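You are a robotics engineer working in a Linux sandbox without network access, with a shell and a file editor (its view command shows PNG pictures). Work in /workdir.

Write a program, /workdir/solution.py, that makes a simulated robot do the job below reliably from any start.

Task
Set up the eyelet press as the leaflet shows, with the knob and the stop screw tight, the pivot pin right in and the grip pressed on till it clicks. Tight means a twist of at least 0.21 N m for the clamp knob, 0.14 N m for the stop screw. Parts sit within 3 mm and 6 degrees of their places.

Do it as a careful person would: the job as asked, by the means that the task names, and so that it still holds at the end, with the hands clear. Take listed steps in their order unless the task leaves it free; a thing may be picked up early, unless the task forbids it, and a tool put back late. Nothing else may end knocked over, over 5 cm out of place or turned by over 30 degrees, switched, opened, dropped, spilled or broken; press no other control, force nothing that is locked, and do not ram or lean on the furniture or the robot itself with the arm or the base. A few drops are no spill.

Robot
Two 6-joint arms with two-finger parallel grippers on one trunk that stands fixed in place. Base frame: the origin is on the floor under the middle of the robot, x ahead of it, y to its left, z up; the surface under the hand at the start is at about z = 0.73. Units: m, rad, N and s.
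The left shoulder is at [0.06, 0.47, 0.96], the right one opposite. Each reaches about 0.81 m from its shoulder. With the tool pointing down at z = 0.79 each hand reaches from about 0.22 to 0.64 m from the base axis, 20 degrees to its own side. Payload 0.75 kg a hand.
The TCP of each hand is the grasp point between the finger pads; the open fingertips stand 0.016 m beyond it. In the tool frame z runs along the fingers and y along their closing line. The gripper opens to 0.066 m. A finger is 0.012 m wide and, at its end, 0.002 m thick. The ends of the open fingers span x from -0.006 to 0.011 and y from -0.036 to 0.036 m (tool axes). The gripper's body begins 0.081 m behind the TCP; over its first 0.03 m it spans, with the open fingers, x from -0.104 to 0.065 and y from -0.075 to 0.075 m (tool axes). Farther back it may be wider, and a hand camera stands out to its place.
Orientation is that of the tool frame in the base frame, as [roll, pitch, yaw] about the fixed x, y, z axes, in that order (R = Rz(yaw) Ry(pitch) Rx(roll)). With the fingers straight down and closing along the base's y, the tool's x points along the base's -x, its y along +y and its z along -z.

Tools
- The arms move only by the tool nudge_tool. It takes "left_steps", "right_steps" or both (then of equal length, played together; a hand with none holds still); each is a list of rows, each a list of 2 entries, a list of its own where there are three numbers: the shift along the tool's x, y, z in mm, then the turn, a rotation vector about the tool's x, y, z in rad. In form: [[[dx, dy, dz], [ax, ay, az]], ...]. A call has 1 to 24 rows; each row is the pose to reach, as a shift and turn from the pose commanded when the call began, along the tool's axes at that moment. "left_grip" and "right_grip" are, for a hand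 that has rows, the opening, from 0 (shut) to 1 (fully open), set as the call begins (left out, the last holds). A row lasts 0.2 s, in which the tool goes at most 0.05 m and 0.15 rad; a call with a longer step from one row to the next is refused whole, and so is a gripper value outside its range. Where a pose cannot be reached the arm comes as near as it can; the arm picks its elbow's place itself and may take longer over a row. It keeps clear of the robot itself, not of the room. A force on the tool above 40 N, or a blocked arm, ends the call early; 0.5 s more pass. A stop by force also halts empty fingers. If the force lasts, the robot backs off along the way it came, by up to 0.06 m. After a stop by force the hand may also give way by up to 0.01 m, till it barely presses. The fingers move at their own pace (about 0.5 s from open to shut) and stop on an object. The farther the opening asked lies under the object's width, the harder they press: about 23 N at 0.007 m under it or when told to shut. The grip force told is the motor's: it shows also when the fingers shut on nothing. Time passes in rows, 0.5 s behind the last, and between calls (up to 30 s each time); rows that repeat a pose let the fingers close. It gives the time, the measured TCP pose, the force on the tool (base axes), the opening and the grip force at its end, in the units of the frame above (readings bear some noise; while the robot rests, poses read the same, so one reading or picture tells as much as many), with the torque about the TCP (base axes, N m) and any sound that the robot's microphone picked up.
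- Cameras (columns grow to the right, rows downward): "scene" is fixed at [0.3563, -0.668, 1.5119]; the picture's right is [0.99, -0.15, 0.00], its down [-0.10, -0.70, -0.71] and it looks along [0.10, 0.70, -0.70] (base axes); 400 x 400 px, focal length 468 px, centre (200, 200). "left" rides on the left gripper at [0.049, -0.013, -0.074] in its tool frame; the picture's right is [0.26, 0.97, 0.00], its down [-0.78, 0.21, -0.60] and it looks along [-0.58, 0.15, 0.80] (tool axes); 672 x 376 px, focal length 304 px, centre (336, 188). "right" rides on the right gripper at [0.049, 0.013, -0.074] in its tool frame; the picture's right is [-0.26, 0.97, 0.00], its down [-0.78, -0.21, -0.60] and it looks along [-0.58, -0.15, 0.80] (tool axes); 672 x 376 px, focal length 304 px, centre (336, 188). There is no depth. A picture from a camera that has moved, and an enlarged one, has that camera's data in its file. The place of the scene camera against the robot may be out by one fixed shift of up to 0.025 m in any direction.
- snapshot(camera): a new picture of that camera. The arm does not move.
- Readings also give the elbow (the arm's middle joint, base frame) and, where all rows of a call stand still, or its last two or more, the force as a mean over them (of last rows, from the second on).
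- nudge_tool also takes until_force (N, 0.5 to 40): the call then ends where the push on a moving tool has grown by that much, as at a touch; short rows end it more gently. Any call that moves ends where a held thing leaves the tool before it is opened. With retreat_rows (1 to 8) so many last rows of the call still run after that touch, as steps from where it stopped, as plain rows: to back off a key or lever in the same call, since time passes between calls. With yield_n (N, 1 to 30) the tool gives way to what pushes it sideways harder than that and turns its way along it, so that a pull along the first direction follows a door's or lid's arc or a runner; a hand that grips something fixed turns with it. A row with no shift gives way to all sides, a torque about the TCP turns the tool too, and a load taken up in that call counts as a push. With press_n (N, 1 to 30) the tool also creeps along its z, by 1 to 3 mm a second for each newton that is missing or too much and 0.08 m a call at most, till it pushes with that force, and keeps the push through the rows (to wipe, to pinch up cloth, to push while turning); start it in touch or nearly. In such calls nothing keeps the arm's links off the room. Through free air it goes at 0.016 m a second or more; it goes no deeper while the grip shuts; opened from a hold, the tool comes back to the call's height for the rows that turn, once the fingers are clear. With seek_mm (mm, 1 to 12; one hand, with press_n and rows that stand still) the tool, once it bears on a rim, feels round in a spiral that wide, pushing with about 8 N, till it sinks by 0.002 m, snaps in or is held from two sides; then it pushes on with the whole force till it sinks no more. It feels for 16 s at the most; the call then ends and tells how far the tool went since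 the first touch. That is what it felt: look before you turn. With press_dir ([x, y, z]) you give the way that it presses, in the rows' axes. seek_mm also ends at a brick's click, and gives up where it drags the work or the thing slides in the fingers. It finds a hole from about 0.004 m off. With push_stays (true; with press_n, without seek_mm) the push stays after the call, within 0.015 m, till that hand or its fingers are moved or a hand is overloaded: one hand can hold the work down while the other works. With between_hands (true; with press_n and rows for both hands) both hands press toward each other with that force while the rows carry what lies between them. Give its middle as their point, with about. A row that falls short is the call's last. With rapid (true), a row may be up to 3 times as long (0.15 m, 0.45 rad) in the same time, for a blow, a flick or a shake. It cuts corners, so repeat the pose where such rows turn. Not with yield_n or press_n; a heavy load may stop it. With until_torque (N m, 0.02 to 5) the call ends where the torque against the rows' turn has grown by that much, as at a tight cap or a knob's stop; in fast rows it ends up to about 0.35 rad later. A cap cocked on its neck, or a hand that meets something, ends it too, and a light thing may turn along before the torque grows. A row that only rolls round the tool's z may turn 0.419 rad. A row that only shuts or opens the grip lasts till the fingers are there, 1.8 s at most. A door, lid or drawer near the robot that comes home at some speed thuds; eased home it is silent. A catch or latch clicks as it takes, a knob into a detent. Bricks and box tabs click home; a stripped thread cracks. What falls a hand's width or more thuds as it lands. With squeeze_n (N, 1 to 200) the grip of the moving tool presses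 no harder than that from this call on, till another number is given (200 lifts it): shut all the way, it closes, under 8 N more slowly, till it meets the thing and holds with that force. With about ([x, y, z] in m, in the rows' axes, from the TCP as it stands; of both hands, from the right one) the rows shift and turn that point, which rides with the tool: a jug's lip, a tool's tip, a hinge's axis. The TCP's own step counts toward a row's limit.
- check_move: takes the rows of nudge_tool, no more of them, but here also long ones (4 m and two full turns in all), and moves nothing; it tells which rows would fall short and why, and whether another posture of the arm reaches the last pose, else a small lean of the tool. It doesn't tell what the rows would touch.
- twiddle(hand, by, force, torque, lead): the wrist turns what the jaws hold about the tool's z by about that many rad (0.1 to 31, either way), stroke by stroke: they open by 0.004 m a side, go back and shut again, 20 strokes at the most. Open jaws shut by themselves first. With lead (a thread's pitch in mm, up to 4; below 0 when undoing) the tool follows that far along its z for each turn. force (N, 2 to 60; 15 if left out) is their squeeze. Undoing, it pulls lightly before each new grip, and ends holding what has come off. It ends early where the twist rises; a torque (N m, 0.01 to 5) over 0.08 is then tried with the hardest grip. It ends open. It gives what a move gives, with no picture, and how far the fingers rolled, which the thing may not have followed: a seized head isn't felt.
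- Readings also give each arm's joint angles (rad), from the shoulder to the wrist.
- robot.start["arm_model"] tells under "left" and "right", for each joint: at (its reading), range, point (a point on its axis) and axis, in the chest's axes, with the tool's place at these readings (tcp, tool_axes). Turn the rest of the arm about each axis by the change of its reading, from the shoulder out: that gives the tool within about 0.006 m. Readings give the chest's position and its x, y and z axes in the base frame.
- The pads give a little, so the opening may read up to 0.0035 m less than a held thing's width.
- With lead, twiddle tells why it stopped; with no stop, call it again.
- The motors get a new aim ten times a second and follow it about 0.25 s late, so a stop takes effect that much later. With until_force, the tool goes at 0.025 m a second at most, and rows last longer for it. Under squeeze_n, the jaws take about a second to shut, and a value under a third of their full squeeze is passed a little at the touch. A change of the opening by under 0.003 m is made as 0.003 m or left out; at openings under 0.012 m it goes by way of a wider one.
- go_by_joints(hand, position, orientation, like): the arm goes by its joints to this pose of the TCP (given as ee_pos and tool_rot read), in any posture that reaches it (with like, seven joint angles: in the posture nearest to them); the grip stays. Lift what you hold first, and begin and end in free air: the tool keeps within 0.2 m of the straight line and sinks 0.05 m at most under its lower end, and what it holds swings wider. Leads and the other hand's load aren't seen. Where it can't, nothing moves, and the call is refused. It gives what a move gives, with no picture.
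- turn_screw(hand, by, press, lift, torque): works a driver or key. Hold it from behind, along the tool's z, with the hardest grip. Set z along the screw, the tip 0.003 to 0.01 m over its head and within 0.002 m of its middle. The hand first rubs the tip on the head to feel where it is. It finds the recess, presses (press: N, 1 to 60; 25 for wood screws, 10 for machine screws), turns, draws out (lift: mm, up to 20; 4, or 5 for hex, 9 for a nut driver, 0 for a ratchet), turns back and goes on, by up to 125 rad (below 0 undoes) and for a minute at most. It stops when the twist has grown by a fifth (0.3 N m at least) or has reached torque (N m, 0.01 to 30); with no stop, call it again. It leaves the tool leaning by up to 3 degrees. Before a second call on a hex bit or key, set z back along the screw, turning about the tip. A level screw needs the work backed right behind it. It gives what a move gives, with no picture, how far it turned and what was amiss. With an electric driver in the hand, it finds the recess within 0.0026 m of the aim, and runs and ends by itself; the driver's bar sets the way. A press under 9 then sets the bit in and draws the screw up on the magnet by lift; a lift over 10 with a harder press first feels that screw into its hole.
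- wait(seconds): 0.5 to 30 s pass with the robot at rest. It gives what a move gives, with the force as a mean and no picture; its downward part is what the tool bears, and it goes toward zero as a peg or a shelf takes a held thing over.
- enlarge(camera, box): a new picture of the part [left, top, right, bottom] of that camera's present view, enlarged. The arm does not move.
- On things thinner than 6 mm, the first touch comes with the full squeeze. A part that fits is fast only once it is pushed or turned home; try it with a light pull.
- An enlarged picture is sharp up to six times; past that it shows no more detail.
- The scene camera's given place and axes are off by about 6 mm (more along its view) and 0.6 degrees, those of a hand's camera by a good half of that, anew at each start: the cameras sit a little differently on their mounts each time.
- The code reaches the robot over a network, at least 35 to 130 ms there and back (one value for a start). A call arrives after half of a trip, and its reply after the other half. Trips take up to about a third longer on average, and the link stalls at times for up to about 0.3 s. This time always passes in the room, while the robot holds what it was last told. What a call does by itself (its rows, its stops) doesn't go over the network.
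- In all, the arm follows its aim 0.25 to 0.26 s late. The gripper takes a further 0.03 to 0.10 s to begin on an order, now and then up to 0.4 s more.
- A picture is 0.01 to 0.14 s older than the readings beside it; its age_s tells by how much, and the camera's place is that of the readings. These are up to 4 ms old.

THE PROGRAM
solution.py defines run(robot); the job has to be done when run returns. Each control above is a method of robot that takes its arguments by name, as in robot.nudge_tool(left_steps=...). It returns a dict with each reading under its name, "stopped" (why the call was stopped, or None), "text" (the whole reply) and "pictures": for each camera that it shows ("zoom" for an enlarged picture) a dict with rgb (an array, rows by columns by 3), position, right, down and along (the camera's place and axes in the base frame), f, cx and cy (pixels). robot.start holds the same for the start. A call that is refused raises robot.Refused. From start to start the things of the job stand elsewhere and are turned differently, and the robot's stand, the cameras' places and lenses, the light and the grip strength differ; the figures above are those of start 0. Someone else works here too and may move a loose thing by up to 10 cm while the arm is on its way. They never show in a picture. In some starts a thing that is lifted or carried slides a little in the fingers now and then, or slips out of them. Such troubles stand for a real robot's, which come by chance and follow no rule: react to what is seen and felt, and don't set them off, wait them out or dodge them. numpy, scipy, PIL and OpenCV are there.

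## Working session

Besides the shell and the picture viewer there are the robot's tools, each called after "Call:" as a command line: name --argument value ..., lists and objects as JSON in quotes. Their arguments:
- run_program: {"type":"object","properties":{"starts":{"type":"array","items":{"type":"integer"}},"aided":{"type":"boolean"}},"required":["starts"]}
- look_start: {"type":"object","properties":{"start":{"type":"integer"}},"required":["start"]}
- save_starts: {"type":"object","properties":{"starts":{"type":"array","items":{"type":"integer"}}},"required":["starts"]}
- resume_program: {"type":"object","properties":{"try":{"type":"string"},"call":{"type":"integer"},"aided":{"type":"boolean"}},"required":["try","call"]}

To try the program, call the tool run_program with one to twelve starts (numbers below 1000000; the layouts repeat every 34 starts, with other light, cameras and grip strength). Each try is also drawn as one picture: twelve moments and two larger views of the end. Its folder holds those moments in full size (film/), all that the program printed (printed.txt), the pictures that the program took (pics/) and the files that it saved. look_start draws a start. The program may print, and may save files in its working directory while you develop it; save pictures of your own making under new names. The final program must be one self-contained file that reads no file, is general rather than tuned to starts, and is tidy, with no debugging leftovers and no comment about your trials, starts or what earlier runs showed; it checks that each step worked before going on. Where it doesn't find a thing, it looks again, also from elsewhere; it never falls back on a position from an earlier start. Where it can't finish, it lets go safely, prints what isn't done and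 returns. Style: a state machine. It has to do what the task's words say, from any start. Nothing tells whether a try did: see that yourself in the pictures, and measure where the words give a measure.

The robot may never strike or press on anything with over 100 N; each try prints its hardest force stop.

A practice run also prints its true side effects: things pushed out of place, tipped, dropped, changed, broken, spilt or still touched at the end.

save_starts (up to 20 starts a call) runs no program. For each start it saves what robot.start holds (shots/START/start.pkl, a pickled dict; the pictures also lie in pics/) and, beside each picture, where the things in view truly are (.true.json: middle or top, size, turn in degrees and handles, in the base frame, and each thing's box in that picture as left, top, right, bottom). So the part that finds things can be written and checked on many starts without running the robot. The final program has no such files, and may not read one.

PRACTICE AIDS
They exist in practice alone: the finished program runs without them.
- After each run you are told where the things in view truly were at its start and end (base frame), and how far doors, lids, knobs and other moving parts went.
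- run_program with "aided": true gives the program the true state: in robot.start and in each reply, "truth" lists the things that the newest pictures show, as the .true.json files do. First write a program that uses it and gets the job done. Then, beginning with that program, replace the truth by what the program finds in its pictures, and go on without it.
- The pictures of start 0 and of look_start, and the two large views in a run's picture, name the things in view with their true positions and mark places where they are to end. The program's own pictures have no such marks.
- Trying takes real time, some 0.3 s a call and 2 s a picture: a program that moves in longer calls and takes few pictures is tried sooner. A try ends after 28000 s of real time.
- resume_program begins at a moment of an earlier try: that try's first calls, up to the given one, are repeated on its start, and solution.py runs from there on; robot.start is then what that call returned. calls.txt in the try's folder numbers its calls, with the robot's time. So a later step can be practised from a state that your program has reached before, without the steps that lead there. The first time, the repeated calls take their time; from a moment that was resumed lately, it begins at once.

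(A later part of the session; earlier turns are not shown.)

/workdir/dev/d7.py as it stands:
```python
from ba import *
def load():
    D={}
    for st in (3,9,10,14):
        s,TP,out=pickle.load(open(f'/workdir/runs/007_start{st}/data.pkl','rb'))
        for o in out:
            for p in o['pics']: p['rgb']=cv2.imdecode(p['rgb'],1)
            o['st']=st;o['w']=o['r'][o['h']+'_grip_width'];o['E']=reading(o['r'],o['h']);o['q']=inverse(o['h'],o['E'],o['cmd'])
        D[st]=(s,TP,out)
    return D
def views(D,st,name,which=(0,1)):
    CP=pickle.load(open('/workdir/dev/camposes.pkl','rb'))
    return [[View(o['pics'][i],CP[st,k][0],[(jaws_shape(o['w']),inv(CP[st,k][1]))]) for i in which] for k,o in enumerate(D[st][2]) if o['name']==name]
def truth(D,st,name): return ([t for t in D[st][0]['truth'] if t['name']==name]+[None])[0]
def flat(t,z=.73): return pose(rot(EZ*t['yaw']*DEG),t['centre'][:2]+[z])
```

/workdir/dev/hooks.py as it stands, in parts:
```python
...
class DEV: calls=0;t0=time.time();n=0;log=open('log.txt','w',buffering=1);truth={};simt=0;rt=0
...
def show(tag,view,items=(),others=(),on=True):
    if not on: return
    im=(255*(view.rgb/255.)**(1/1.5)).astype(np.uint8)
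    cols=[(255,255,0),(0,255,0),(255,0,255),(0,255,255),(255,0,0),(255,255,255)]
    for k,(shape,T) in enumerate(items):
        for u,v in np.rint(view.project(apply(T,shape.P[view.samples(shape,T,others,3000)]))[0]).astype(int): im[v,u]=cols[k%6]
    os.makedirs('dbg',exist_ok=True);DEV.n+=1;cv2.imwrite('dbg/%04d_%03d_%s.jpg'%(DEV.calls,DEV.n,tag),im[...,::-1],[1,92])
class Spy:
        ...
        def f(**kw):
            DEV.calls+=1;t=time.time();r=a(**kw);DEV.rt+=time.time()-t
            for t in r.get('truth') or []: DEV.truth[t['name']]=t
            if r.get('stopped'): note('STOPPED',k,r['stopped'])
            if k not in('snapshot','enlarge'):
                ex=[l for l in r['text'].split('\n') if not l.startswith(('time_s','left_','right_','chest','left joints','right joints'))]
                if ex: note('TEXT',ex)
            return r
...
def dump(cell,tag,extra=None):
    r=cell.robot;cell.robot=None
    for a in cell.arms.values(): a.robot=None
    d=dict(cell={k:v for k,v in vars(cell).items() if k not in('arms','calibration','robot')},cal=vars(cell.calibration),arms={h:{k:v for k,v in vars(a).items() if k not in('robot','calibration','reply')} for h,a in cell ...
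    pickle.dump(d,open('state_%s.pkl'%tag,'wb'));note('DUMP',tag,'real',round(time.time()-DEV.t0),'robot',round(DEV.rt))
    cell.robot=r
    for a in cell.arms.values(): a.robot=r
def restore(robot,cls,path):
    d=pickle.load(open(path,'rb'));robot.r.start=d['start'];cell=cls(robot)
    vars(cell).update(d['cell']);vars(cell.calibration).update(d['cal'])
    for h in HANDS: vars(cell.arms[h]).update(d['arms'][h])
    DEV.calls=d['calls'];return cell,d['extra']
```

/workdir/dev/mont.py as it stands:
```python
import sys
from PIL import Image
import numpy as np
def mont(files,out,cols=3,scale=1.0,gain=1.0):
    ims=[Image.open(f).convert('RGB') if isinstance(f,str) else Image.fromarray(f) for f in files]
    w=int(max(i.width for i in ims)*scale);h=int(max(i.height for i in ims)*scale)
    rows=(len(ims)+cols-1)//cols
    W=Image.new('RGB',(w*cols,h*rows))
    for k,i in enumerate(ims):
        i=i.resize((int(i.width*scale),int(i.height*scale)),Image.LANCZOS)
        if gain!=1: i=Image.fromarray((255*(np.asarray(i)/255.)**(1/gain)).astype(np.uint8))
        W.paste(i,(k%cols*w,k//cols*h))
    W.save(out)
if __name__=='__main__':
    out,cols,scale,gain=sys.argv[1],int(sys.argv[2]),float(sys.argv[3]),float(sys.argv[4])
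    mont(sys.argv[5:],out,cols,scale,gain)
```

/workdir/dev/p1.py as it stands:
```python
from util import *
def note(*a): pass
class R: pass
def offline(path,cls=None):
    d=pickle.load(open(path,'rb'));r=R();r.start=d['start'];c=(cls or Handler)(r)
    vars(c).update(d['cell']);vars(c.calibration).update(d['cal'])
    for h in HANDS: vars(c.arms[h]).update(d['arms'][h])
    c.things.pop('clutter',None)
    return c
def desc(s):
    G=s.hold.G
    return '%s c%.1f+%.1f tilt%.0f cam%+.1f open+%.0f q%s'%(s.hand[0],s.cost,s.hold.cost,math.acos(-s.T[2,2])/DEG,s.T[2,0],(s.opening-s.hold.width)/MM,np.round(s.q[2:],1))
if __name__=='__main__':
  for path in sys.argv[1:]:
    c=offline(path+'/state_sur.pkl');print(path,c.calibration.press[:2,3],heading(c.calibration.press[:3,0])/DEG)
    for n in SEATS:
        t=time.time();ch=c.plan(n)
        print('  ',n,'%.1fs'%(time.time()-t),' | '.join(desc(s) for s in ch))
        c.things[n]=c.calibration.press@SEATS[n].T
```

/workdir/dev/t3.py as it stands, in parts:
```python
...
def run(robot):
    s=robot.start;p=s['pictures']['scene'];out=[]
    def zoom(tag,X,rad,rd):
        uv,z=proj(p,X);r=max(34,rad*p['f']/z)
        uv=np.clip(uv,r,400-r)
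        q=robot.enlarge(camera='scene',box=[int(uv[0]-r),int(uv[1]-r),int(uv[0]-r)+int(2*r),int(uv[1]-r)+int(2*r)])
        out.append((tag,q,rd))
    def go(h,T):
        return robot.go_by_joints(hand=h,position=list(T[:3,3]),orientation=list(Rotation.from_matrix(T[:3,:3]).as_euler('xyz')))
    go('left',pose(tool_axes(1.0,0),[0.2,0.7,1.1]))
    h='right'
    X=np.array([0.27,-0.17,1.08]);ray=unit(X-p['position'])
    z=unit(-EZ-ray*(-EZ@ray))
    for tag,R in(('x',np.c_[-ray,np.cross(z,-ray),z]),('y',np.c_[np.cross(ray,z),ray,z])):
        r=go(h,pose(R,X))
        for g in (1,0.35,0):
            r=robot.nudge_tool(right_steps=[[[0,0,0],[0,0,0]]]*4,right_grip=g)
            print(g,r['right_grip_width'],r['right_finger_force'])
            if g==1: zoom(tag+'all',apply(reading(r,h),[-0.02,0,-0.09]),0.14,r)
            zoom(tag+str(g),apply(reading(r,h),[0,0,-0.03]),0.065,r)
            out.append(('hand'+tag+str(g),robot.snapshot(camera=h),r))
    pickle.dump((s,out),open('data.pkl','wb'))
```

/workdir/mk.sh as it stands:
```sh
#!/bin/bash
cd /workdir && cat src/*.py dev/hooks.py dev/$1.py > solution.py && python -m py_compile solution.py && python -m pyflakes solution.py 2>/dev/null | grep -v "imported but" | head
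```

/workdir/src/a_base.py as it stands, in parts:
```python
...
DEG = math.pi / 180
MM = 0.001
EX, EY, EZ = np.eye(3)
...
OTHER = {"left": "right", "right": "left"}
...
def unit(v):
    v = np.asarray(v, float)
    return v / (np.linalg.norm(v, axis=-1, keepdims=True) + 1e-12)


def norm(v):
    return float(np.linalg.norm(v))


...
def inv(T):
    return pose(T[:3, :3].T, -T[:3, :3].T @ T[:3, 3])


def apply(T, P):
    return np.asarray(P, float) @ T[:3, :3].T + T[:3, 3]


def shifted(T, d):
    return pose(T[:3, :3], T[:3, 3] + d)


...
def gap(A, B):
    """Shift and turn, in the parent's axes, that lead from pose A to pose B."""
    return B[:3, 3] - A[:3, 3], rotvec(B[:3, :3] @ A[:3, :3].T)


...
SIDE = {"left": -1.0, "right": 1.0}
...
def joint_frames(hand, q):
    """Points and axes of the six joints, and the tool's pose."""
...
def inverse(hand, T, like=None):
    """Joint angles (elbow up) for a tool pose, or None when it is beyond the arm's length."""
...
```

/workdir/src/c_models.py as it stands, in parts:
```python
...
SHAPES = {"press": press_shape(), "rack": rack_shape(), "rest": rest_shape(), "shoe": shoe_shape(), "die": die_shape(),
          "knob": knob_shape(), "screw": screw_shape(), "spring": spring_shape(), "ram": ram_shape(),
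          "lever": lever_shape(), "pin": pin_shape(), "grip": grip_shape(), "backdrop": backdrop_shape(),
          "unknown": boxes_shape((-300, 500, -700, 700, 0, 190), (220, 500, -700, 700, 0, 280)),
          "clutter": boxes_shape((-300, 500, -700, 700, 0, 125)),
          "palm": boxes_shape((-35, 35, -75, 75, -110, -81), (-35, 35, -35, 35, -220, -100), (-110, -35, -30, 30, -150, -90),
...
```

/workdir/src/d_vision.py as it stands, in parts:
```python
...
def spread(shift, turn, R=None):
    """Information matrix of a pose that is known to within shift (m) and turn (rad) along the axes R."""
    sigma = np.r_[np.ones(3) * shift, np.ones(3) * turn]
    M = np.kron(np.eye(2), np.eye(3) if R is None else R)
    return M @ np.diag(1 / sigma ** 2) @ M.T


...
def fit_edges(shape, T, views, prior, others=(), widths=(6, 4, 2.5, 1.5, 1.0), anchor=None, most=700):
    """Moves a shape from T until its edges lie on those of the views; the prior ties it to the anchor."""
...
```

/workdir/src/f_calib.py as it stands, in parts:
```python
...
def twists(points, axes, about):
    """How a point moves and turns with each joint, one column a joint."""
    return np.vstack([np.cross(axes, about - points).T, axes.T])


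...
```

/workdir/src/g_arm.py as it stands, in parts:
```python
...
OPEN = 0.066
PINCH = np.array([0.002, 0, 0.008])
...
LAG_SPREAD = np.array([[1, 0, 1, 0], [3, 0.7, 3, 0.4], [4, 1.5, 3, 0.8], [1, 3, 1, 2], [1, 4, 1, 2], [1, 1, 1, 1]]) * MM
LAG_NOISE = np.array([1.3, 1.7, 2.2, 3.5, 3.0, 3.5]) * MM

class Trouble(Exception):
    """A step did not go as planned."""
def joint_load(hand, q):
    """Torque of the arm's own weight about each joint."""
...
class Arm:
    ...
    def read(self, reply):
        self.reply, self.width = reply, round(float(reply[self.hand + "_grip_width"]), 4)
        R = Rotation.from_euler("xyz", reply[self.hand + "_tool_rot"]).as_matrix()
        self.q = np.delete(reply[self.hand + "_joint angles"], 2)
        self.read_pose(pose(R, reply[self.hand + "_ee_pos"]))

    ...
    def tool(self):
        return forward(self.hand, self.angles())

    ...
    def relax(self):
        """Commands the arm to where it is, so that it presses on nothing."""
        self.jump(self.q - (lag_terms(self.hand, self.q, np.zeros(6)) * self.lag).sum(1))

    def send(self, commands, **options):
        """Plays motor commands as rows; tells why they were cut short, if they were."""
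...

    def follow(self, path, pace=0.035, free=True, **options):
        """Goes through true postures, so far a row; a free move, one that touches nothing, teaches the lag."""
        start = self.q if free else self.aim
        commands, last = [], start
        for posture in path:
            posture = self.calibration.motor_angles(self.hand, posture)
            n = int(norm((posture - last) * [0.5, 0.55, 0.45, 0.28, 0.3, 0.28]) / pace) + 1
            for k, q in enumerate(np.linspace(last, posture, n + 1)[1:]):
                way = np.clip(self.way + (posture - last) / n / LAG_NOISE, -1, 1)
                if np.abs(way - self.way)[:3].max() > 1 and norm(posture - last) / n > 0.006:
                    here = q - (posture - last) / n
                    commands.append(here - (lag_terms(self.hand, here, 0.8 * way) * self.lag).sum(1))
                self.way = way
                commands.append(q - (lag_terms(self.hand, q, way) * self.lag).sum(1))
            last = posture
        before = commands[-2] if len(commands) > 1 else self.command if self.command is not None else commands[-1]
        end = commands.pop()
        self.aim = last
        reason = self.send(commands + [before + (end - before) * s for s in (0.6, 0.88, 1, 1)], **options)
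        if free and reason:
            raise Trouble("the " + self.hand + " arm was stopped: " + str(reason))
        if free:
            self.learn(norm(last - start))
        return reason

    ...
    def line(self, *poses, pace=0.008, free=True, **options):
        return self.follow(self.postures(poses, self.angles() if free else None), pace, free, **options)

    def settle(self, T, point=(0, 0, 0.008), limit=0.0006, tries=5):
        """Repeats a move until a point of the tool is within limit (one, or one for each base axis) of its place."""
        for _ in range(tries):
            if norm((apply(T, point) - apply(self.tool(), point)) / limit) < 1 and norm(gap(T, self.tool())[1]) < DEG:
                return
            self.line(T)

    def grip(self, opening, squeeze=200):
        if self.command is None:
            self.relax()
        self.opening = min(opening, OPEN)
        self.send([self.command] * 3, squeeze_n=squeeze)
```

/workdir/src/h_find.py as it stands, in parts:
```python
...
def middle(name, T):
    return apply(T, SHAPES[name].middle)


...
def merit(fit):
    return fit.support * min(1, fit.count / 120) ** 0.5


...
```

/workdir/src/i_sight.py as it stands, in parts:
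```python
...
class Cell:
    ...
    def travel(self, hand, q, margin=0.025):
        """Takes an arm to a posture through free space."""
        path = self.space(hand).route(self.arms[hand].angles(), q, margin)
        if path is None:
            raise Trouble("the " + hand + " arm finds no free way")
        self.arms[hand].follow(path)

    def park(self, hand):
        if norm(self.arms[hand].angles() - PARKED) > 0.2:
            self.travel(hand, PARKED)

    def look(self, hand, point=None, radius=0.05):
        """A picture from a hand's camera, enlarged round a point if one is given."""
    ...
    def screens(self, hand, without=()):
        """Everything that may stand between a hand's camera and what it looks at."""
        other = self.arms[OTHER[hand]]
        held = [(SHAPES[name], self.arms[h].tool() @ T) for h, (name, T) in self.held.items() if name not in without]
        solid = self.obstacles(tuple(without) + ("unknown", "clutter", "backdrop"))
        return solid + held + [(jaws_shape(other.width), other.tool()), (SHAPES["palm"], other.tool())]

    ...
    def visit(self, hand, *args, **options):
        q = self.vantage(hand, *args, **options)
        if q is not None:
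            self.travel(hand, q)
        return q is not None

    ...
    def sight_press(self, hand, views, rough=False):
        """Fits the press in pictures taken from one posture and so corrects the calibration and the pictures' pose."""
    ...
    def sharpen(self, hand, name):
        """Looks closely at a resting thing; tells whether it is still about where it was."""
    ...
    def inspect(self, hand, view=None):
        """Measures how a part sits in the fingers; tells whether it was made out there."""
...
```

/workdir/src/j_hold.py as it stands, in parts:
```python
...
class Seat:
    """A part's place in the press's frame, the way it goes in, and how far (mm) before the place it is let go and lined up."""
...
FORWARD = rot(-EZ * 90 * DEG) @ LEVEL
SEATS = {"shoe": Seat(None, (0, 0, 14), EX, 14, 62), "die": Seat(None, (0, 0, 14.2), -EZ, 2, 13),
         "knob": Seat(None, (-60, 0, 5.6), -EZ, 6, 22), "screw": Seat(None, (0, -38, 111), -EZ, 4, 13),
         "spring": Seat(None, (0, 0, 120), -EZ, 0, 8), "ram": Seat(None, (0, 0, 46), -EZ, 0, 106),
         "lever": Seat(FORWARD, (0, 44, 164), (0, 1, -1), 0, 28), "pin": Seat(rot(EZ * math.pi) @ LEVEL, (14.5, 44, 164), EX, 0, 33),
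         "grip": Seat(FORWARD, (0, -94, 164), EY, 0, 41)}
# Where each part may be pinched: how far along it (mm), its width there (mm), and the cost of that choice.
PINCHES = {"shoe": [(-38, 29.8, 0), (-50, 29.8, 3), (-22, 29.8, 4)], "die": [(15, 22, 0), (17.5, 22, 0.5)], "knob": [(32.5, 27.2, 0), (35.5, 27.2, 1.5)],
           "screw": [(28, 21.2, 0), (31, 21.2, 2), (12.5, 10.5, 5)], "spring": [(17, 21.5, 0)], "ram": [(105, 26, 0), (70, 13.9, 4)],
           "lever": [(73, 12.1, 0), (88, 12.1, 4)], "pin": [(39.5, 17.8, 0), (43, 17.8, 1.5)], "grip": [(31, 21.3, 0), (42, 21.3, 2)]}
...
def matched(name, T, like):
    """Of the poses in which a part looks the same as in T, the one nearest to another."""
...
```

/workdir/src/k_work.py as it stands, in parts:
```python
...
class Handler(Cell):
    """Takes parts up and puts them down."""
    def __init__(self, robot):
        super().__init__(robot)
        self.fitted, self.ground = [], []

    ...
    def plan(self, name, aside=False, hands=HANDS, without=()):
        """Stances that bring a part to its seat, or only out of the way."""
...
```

```bash
cd /workdir
cat >> src/k_work.py <<'E'

    def aimed(self, name, stance):
        """The tool's pose for a stance, by the latest sight of the part."""
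        return matched(name, self.things[name], stance.T @ stance.hold.G) @ inv(stance.hold.G)

    def lose(self, name):
        self.last_seen[name] = middle(name, self.things.pop(name))
        self.certainty.pop(name, None)
        raise Trouble("the " + name + " is not where it was")

    def take(self, name, stance):
        """Comes to a part in two stages, looking at each, grips it and lifts it."""
        hand, arm, T = stance.hand, self.arms[stance.hand], stance.T
        self.park(OTHER[hand])
        arm.opening = OPEN
        self.travel(hand, inverse(hand, shifted(T, stance.back * 0.06)))
        for distance in (0.024, 0):
            if not self.sharpen(hand, name):
                self.lose(name)
            T = self.aimed(name, stance)
            if norm(gap(T, stance.T)[0]) > 0.006 or norm(gap(T, stance.T)[1]) > 10 * DEG:
                raise Trouble("the " + name + " lies otherwise than was thought")
            arm.opening = stance.opening
            arm.line(shifted(T, stance.back * (distance + 0.002)))
        arm.settle(T, PINCH, (0.0015, 0.0015, 0.001))
        note("at part", (inv(T) @ arm.tool())[:3, 3] / MM)
        before = inv(arm.tool()) @ self.things[name]
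        arm.grip(0)
        note("gripped", name, arm.width / MM, arm.reply[hand + "_finger_force"])
        if abs(arm.width - stance.hold.width) > 0.005:
            arm.grip(stance.opening)
            arm.line(shifted(T, stance.back * 0.06))
            raise Trouble("the fingers missed the " + name)
        self.held[hand] = (name, shifted(before, EY * (middle(name, stance.hold.G) - middle(name, before))[1]))
        del self.things[name]
        arm.line(*[shifted(T, d) for d in stance.exits], free=False)
        self.check_held(hand)

    def check_held(self, hand):
        """Makes sure that a part is still in the fingers, and measures how it sits there."""
        arm, (name, G) = self.arms[hand], self.held[hand]
        if arm.width < 0.003 or not self.inspect(hand):
            raise Trouble("the " + name + " has slipped")

    def let_go(self, stance):
        """Opens the fingers and draws the hand away."""
        arm = self.arms[stance.hand]
        name, G = self.held.pop(stance.hand)
        self.things[name] = arm.tool() @ G
        self.certainty.pop(name, None)
        arm.relax()
        arm.grip(stance.opening)
        arm.line(shifted(arm.tool(), stance.back * 0.06), pace=0.012)

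    def carried(self, hand, P, like):
        """The tool's pose, near like, that gives the held part the pose P."""
        name, G = self.held[hand]
        return matched(name, P, like @ G) @ inv(G)

    def put(self, stance):
        """Lays the held part on the bench."""
        hand, arm, P = stance.hand, self.arms[stance.hand], stance.T @ stance.hold.G
        name = self.held[hand][0]
        self.travel(hand, inverse(hand, shifted(stance.T, stance.exits[-1])))
        self.check_held(hand)
        T = self.carried(hand, P, stance.T)
        arm.line(shifted(T, EZ * 0.004))
        arm.line(shifted(T, -EZ * 0.0005), pace=0.003, free=False)
        self.let_go(stance)
        if not self.sharpen(hand, name):
            self.lose(name)
E
sed -i 's/self.fitted, self.ground = \[\], \[\]/self.fitted, self.ground, self.last_seen = [], [], {}/' src/k_work.py
cat >> dev/hooks.py <<'E'
TN={'die':'eyelet die','knob':'clamp knob','screw':'stop screw','spring':'return spring','ram':'press ram','pin':'pivot pin','grip':'lever grip','lever':'press lever','shoe':'die shoe','rack':'tooling rack','rest':'lever rest'}
def start_no(): return int(os.getcwd().split('start')[1].split('_')[0])
def tr(c,n):
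    t=DEV.truth.get(TN[n])
    if t: note('TRUE',n,apply(inv(c.calibration.press),t['centre'])/MM,'yaw',t['yaw'],'tilt',t['tilt'],{k:v for k,v in t.items() if k not in('name','centre','size','yaw','tilt','box')})
def ft(c,h,tag=''):
    r=c.arms[h].reply;R=c.calibration.press[:3,:3];a=c.arms[h]
    note('FT',tag,h,'F',np.array(r[h+'_ft_force'])@R,'M',np.array(r[h+'_torque'])@R,'pinch',apply(inv(c.calibration.press)@a.tool(),PINCH)/MM,'dq',np.round((a.q-a.aim)/MM),'w',a.width/MM)
def where(c,h):
    n,G=c.held[h];X=inv(c.calibration.press)@c.arms[h].tool()@G
    note('HELD',n,'at',X[:3,3]/MM,'z',X[:3,2]/DEG,'x',X[:3,0]/DEG if n in('shoe','lever') else '')
E
cat > dev/t8.py <<'E'
def run(robot):
    robot=Spy(robot);c,_=restore(robot,Handler,'/workdir/runs/014_start17/state_sur.pkl');c.things.pop('clutter',None)
    try:
        n='shoe'
        s=c.plan(n)[0];c.take(n,s);tr(c,n);h=s.hand;arm=c.arms[h];seat=SEATS[n]
        s=c.plan(n)[0];note('seated',s.seated,s.cost)
        c.travel(h,inverse(h,shifted(s.T,s.exits[-1])))
        for k in range(2):
            c.sight_press(h,[c.look(h)]);c.check_held(h);where(c,h);tr(c,n)
            T=c.carried(h,shifted(seat.before(c.calibration.press,seat.entry),EZ*.0015),s.T)
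            arm.line(T);arm.settle(T);ft(c,h)
        for d in (.05,.035,seat.release):
            arm.line(c.carried(h,shifted(seat.before(c.calibration.press,d),EZ*.001),s.T),free=False,pace=.004);ft(c,h);where(c,h)
        c.check_held(h);tr(c,n)
        c.let_go(s);c.sharpen(h,n);tr(c,n);note(inv(c.calibration.press)@c.things[n]/MM)
    except Exception: note(traceback.format_exc())
    dump(c,'end')
E
./mk.sh t8; tail -3 runs/014_start17/calls.txt | cut -c1-200
```

```text
87 182.9 s nudge_tool
88 186.1 s nudge_tool
89 186.3 s enlarge
```

Call:
resume_program --try "014_start17" --call 89 --aided true

```text
start 17: the program ran to its end; ended at 246 s after 32 calls; force stops 0; side effects: none; picture: runs/015_start17/film.png
truly, at the start (base frame, m): die shoe middle [0.242, 0.116, 0.735], turned 52.0 degrees; eyelet die middle [0.419, 0.479, 0.742], turned -79.0 degrees; return spring middle [0.24, 0.051, 0.743], turned -115.0 degrees; press ram middle [0.329, 0.451, 0.797], turned -72.0 degrees; press lever middle [0.452, -0.078, 0.762], turned 134.0 degrees; pivot pin middle [0.39, -0.009, 0.755], turned -101.0 degrees; clamp knob middle [0.426, 0.317, 0.744], turned 51.0 degrees; stop screw middle [0.291, 0.256, 0.741], turned 36.0 degrees; lever grip middle [0.374, -0.113, 0.759], turned -101.0 degrees; lever rest middle [0.411, -0.075, 0.742], turned -101.0 degrees; tooling rack middle [0.279, 0.405, 0.752], turned -72.0 degrees; eyelet press leaflet middle [0.663, 0.163, 0.863], turned -87.0 degrees
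truly, at the end (base frame, m): die shoe middle [0.333, 0.105, 0.749], turned -78.0 degrees; eyelet die middle [0.419, 0.479, 0.742], turned -79.0 degrees; return spring middle [0.24, 0.051, 0.743], turned -115.0 degrees; press ram middle [0.329, 0.451, 0.797], turned -72.0 degrees; press lever middle [0.452, -0.078, 0.762], turned 134.0 degrees; pivot pin middle [0.39, -0.009, 0.755], turned -101.0 degrees; clamp knob middle [0.426, 0.317, 0.744], turned 51.0 degrees; stop screw middle [0.291, 0.256, 0.741], turned 36.0 degrees; lever grip middle [0.374, -0.113, 0.759], turned -101.0 degrees; lever rest middle [0.411, -0.075, 0.742], turned -101.0 degrees; tooling rack middle [0.279, 0.405, 0.752], turned -72.0 degrees; eyelet press leaflet middle [0.663, 0.163, 0.863], turned -87.0 degrees; board cover middle [0.453, -0.463, 0.743], turned 12.0 degrees
```

```bash
cd /workdir && cat runs/015_start17/log.txt | cut -c1-220; rm -f pics/m*.png; python dev/mont.py pics/m.png 3 0.7 1 runs/015_start17/dbg/*
```

```text
[92] record shoe 0.875 [241.94 118.95 734.56] [-0. -0.  1.] 1.47
[94] record shoe 0.86 [241.41 119.02 734.48] [ 0. -0.  1.] 1.43
[96] at part [0.18 0.24 0.14]
[97] gripped shoe 29.6 33.6
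[99] inspect shoe 0.889 290 [ 0.25  0.42 -0.73] [ 0.1  -0.25 -0.04] 29.6
[99] TRUE shoe [-136.89   30.06   38.73] yaw 52 tilt 0 {'foot_top_z': [0.764, 0.775]}
[99] seated True 5.9
[102] press left 0.799 224 [-0.78  0.63  0.44]
[103] inspect shoe 0.829 276 [ 0.9  -0.4   1.66] [-0.12  0.86  0.05] 29.6
[103] HELD shoe at [-63.08   1.01  30.3 ] z [ 0.77 -0.34 57.29] x [57.29 -0.06 -0.77]
[103] TRUE shoe [-98.57  -0.33  35.52] yaw -78 tilt 1 {'foot_top_z': [0.76, 0.772]}
[109] FT  left F [  0.53 -10.73  -8.7 ] M [ 0.31 -0.11  0.03] pinch [-100.92    0.07   28.09] dq [-1.  2.  0.  3. -3. -4.] w 29.6
[110] press left 0.801 247 [-0.7  -0.18  0.21]
[111] inspect shoe 0.867 273 [ 0.4  -0.07 -0.57] [-0.15  0.07  0.06] 29.6
[111] HELD shoe at [-62.29   0.33  15.28] z [ 0.16 -0.16 57.3 ] x [57.29  0.3  -0.16]
[111] TRUE shoe [-97.82  -1.52  19.46] yaw -78 tilt 0 {'foot_top_z': [0.745, 0.756]}
[113] FT  left F [  2.83  -9.98 -10.1 ] M [0.04 0.04 0.  ] pinch [-100.49    0.17   28.66] dq [ 1. -1.  2. -3. -3.  1.] w 29.6
[114] FT  left F [-2.59 12.59  1.8 ] M [0.14 0.01 0.14] pinch [-88.73  -0.69  27.63] dq [ 0.  1. -0. -0. -4.  4.] w 29.6
[114] HELD shoe at [-50.34  -0.72  14.46] z [ 0.05  0.25 57.3 ] x [57.3   0.13 -0.06]
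[115] FT  left F [-3.82 11.11  2.3 ] M [ 0.37 -0.05  0.16] pinch [-73.88   0.41  27.32] dq [ 0.  0.  3. -1. -4.  3.] w 29.6
[115] HELD shoe at [-35.49   0.37  14.14] z [ 0.06  0.1  57.3 ] x [57.3   0.06 -0.06]
[116] FT  left F [-3.92 11.13  2.1 ] M [ 0.33 -0.05  0.08] pinch [-52.91  -0.02  27.51] dq [ 1.  1.  0.  1. -1.  2.] w 29.6
[116] HELD shoe at [-14.53  -0.04  14.33] z [ 0.07  0.05 57.3 ] x [57.3   0.08 -0.07]
[117] inspect shoe 0.894 275 [ 0.01 -0.09 -0.07] [ 0.21  0.01 -0.08] 29.6
[117] TRUE shoe [-49.77  -1.29  19.46] yaw -78 tilt 0 {'foot_top_z': [0.744, 0.755]}
[121] record shoe 0.844 [335.2  106.87 748.97] [0. 0. 1.] -2.14
[121] TRUE shoe [-49.77  -1.29  18.46] yaw -78 tilt 0 {'foot_top_z': [0.744, 0.754]}
[121] [[ 999.99   -3.56    0.    -14.16]
 [   3.56  999.99    0.      0.22]
 [  -0.     -0.   1000.     13.66]
 [   0.      0.      0.   1000.  ]]
[121] DUMP end real 136 robot 44
```

View /workdir/pics/m.png

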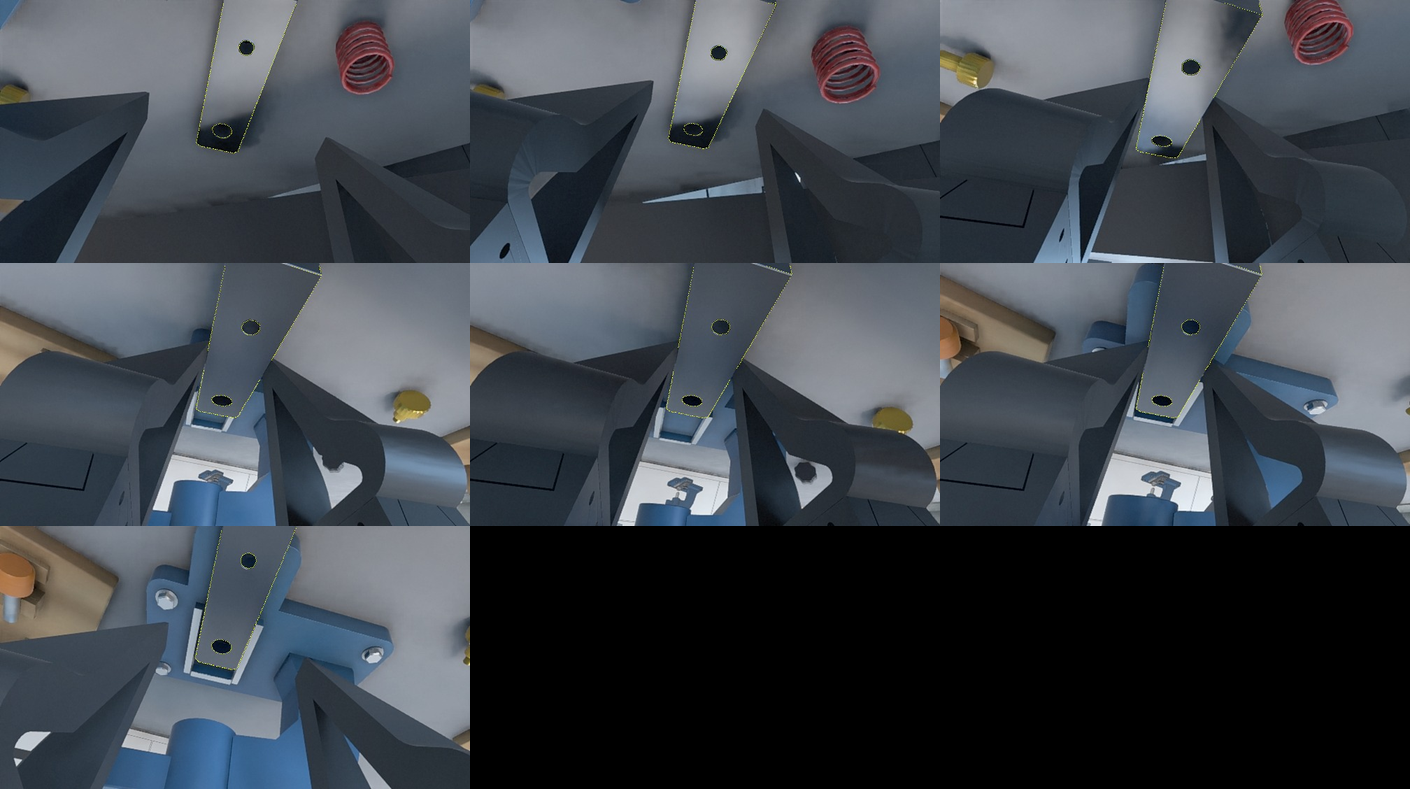

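```bash
cd /workdir && cat dev/k3.py | head -30; python - <<'E'
import sys;sys.path.insert(0,'dev')
from d7 import *
D=load();X=[]
for st in D:
    rows=[]
    for o in D[st][2]:
        h=o['h'];r=o['r'];P,A,T=joint_frames(h,o['q']);tau=twists(P,A,T[:3,3]).T@np.r_[r[h+'_ft_force'],r[h+'_torque']]
        rows.append((o['q']-o['cmd'],tau,joint_load(h,o['q'])))
    e,t,g=map(np.array,zip(*rows));out=[]
    for j in range(6):
        c=np.linalg.lstsq(np.c_[e[:,j],g[:,j],np.ones(len(e))],t[:,j],rcond=None)[0];d=np.linalg.lstsq(np.c_[t[:,j],g[:,j],np.ones(len(e))],e[:,j],rcond=None)[0]
        out.append('%.0f..%.0f(sd %.2f)'%(c[0],1/d[0],t[:,j].std()))
    print(st,out)
E
```

```text
from util import *
for st in (3,9):
    q0,log=pickle.load(open(f'runs/009_start{st}/log.pkl','rb'))
    A=[l for l in log if l[0]=='A']
    for j in range(6):
        e=np.array([(l[2][j]-l[1][j])*1000 for l in A]);d=np.rint(np.diff([l[2][j] for l in A])/.001534).astype(int)
        print(j+1,''.join('.' if v==0 else str(v) if v>0 else chr(96-v) for v in d),e[:16].mean().round(1),e[-10:].mean().round(1))
    for tag in('B1','B2','C1','C2','G'):
        e=np.array([(l[2]-l[1])*1000 for l in log if l[0]==tag]);p=np.array([gap(forward('right',l[1]),forward('right',l[2]))[0]*1000 for l in log if l[0]==tag])
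        print(tag,e.mean(0).round(1),e.std(0).round(1),p.std(0))
    # torque model
    X=[];Y=[]
    for l in log:
        P,Ax,T=joint_frames('right',l[2]);r=l[3];Y.append(twists(P,Ax,T[:3,3]).T@np.r_[r.get('right_mean force',r['right_ft_force']),r['right_torque']]);X.append(l[2]-l[1])
    X=np.array(X);Y=np.array(Y)
    print([ (np.polyfit(X[:,j],Y[:,j],1).round(2).tolist(), np.std(Y[:,j]-np.polyval(np.polyfit(X[:,j],Y[:,j],1),X[:,j])).round(2).item()) for j in range(6)])
    print(np.std([inverse('right',reading(l[3],'right'))-l[2] for l in log],0)*1000)
3 ['31..1114(sd 0.69)', '40..251(sd 1.73)', '278..485(sd 3.29)', '-6..-662(sd 0.35)', '-145..-775(sd 2.10)', '-0..-529(sd 0.04)']
9 ['31..2331(sd 0.95)', '24..387(sd 1.81)', '273..344(sd 3.51)', '-8..-340(sd 0.29)', '-153..-619(sd 2.29)', '-1..-48(sd 0.04)']
10 ['5..571(sd 0.86)', '16..290(sd 1.51)', '218..460(sd 3.22)', '1..1319(sd 0.21)', '-21..-2710(sd 2.32)', '0..5(sd 0.05)']
14 ['34..1308(sd 0.82)', '21..366(sd 1.63)', '267..366(sd 3.30)', '-2..-1030(sd 0.31)', '-132..-664(sd 2.17)', '-0..-109(sd 0.05)']
```

```bash
cd /workdir && python - <<'E'
p='src/j_hold.py';s=open(p).read()
s=s.replace('"shoe": Seat(None, (0, 0, 14), EX, 14, 62)','"shoe": Seat(None, (0, 0, 14.3), EX, 0, 62)')
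s=s.replace('"shoe": [(-38, 29.8, 0), (-50, 29.8, 3), (-22, 29.8, 4)]','"shoe": [(-36, 29.8, 0), (-50, 29.8, 0.5), (-20, 29.8, 1)]')
open(p,'w').write(s)
p='src/g_arm.py';s=open(p).read()
s=s.replace('''LAG_NOISE = ''','''STIFFNESS = np.array([75, 108, 165, 20, 30, 10])
LAG_NOISE = ''')
s=s.replace('''    def follow(self, path, pace=0.035, free=True, **options):''','''    def follow(self, path, pace=0.035, free=True, push=(0, 0, 0), **options):''')
s=s.replace('''        end = commands.pop()
''','''        points, axes, T = joint_frames(self.hand, last)
        end = commands.pop() + np.dot(push, twists(points, axes, apply(T, PINCH))[:3]) / STIFFNESS
''')
open(p,'w').write(s)
E
cat >> src/k_work.py <<'E'

    def misfit(self, hand):
        """How far the held part is from its seat: along its way in, and across it."""
        name, G = self.held[hand]
        press, seat = self.calibration.press, SEATS[name]
        way, place = press[:3, :3] @ seat.way, press @ seat.T
        d = gap(matched(name, self.arms[hand].tool() @ G, place), place)[0]
        return d @ way, d - way * (d @ way)

    def line_up(self, stance, offset):
        """Holds a part just before its seat, by fresh sights of both."""
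        hand, arm = stance.hand, self.arms[stance.hand]
        seat = SEATS[self.held[hand][0]]
        self.sight_press(hand, [self.look(hand)])
        self.check_held(hand)
        where(self, hand)
        T = shifted(self.carried(hand, seat.before(self.calibration.press, seat.entry), stance.T), offset)
        arm.line(T)
        arm.settle(T, self.held[hand][1][:3, 3], 0.001, 3)
E
cat > dev/t8.py <<'E'
def spy(c,h,point,side):
    o=OTHER[h]
    if side is not None and not c.visit(o,point,.16,side,without=[c.held[h][0]],room=.02): return note('no vantage')
    v=c.look(o);z=c.look(o,point,.04);c.sight_press(o,[v,z]);n,G=c.held[h]
    f=fit_edges(SHAPES[n],c.arms[h].tool()@G,[z],spread(.002,.02),c.screens(o,[n]),(8,5,3,2,1.5))
    note('OBS',merit(f),f.count,gap(c.arms[h].tool()@G,f.T)[0]@c.calibration.press[:3,:3]/MM,'ray',unit(point-z.T[:3,3])@c.calibration.press[:3,:3])
    show('obs',z,[(SHAPES[n],f.T)],c.screens(o,[n]))
def ins(c,n,obs=True,over=.002):
    while True:
        s=c.plan(n)[0]
        if not c.held: c.take(n,s);tr(c,n)
        elif not s.seated: c.put(s);tr(c,n)
        else: break
    h=s.hand;arm=c.arms[h];seat=SEATS[n]
    c.travel(h,inverse(h,shifted(s.T,s.exits[-1])))
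    for k in range(2): c.line_up(s,EZ*.001*(n=='shoe'))
    where(c,h)
    if obs: spy(c,h,(arm.tool()@c.held[h][1])[:3,3]+EZ*.004,(-.6,-.6*SIDE[OTHER[h]],.6))
    N=int((seat.entry-seat.release)/(.016 if n in('shoe','ram') else .004))+1
    for d in np.linspace(seat.entry,seat.release-over,N+1)[1:]:
        arm.line(c.carried(h,seat.before(c.calibration.press,d),s.T),free=False,pace=.004);a,b=c.misfit(h);note('STEP',d/MM,a/MM,b@c.calibration.press[:3,:3]/MM)
        if a-d>.006: break
    ft(c,h)
    return s
def run(robot):
    robot=Spy(robot);c,_=restore(robot,Handler,'/workdir/runs/014_start17/state_sur.pkl');c.things.pop('clutter',None)
    try:
      for n in('shoe','die','knob'):
        s=ins(c,n,n!='shoe');h=s.hand;arm=c.arms[h]
        if n=='shoe':
            c0=arm.command.copy();L=[]
            P,A,T=joint_frames(h,arm.q);J=twists(P,A,T[:3,3]);c1=c0+np.dot((0,0,-12),J[:3])/STIFFNESS
            for j in range(6):
                for sg in(1,-1):
                    arm.send([c1+np.eye(6)[j]*sg*[.02,.02,.015,.04,.03,.06][j]]*4);r=arm.reply
                    L.append((arm.q-arm.command,J.T@np.r_[r.get(h+'_mean force',r[h+'_ft_force']),r[h+'_torque']]))
                note('KP',j+1,(L[-1][1]-L[-2][1])[j]/(L[-1][0]-L[-2][0])[j],(L[-1][0]-L[-2][0])/MM,L[-1][1]-L[-2][1])
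            arm.line(c.carried(h,SEATS[n].before(c.calibration.press,-.001),s.T),free=False,push=c.calibration.press[:3,0]*6);ft(c,h)
        c.check_held(h);tr(c,n);where(c,h)
        if n=='knob': dump(c,'held',s)
        c.let_go(s);c.sharpen(h,n);tr(c,n);note('RESULT',(inv(c.calibration.press)@c.things[n])[:3,2:].T/MM)
    except Exception: note(traceback.format_exc())
    dump(c,'end')
E
sed -i 's/extra=extra,calls/extra=extra if not isinstance(extra,Stance) else dict(vars(extra),hold=vars(extra.hold)),calls/' dev/hooks.py
./mk.sh t8; cat > lg.sh <<'E'
d=$(ls -d runs/$1_start$2* | head -1); cut -c1-${W:-200} $d/log.txt | sed 's/  */ /g; s/\[ /[/g' | grep -vE "${X:-^$}"
E
```

```text
(no output)
```

Call:
resume_program --try "014_start17" --call 89 --aided true

```text
start 17: the program ran to its end; ended at 436 s after 122 calls; force stops 4, the hardest at 50 N; side effects: none; picture: runs/016_start17/film.png
truly, at the start (base frame, m): die shoe middle [0.242, 0.116, 0.735], turned 52.0 degrees; eyelet die middle [0.419, 0.479, 0.742], turned -79.0 degrees; return spring middle [0.24, 0.051, 0.743], turned -115.0 degrees; press ram middle [0.329, 0.451, 0.797], turned -72.0 degrees; press lever middle [0.452, -0.078, 0.762], turned 134.0 degrees; pivot pin middle [0.39, -0.009, 0.755], turned -101.0 degrees; clamp knob middle [0.426, 0.317, 0.744], turned 51.0 degrees; stop screw middle [0.291, 0.256, 0.741], turned 36.0 degrees; lever grip middle [0.374, -0.113, 0.759], turned -101.0 degrees; lever rest middle [0.411, -0.075, 0.742], turned -101.0 degrees; tooling rack middle [0.279, 0.405, 0.752], turned -72.0 degrees; eyelet press leaflet middle [0.663, 0.163, 0.863], turned -87.0 degrees
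truly, at the end (base frame, m): die shoe middle [0.341, 0.106, 0.749], turned -78.0 degrees; eyelet die middle [0.381, 0.113, 0.766], turned -5.0 degrees; return spring middle [0.24, 0.051, 0.743], turned -115.0 degrees; press ram middle [0.33, 0.451, 0.797], turned -73.0 degrees; press lever middle [0.452, -0.078, 0.762], turned 134.0 degrees; pivot pin middle [0.39, -0.009, 0.755], turned -101.0 degrees; clamp knob middle [0.337, 0.017, 0.744], turned -172.0 degrees; stop screw middle [0.291, 0.256, 0.741], turned 36.0 degrees; lever grip middle [0.374, -0.113, 0.759], turned -101.0 degrees; lever rest middle [0.411, -0.075, 0.742], turned -101.0 degrees; eyelet press leaflet middle [0.663, 0.163, 0.863], turned -87.0 degrees; tooling rack middle [0.279, 0.405, 0.752], turned -72.0 degrees
```

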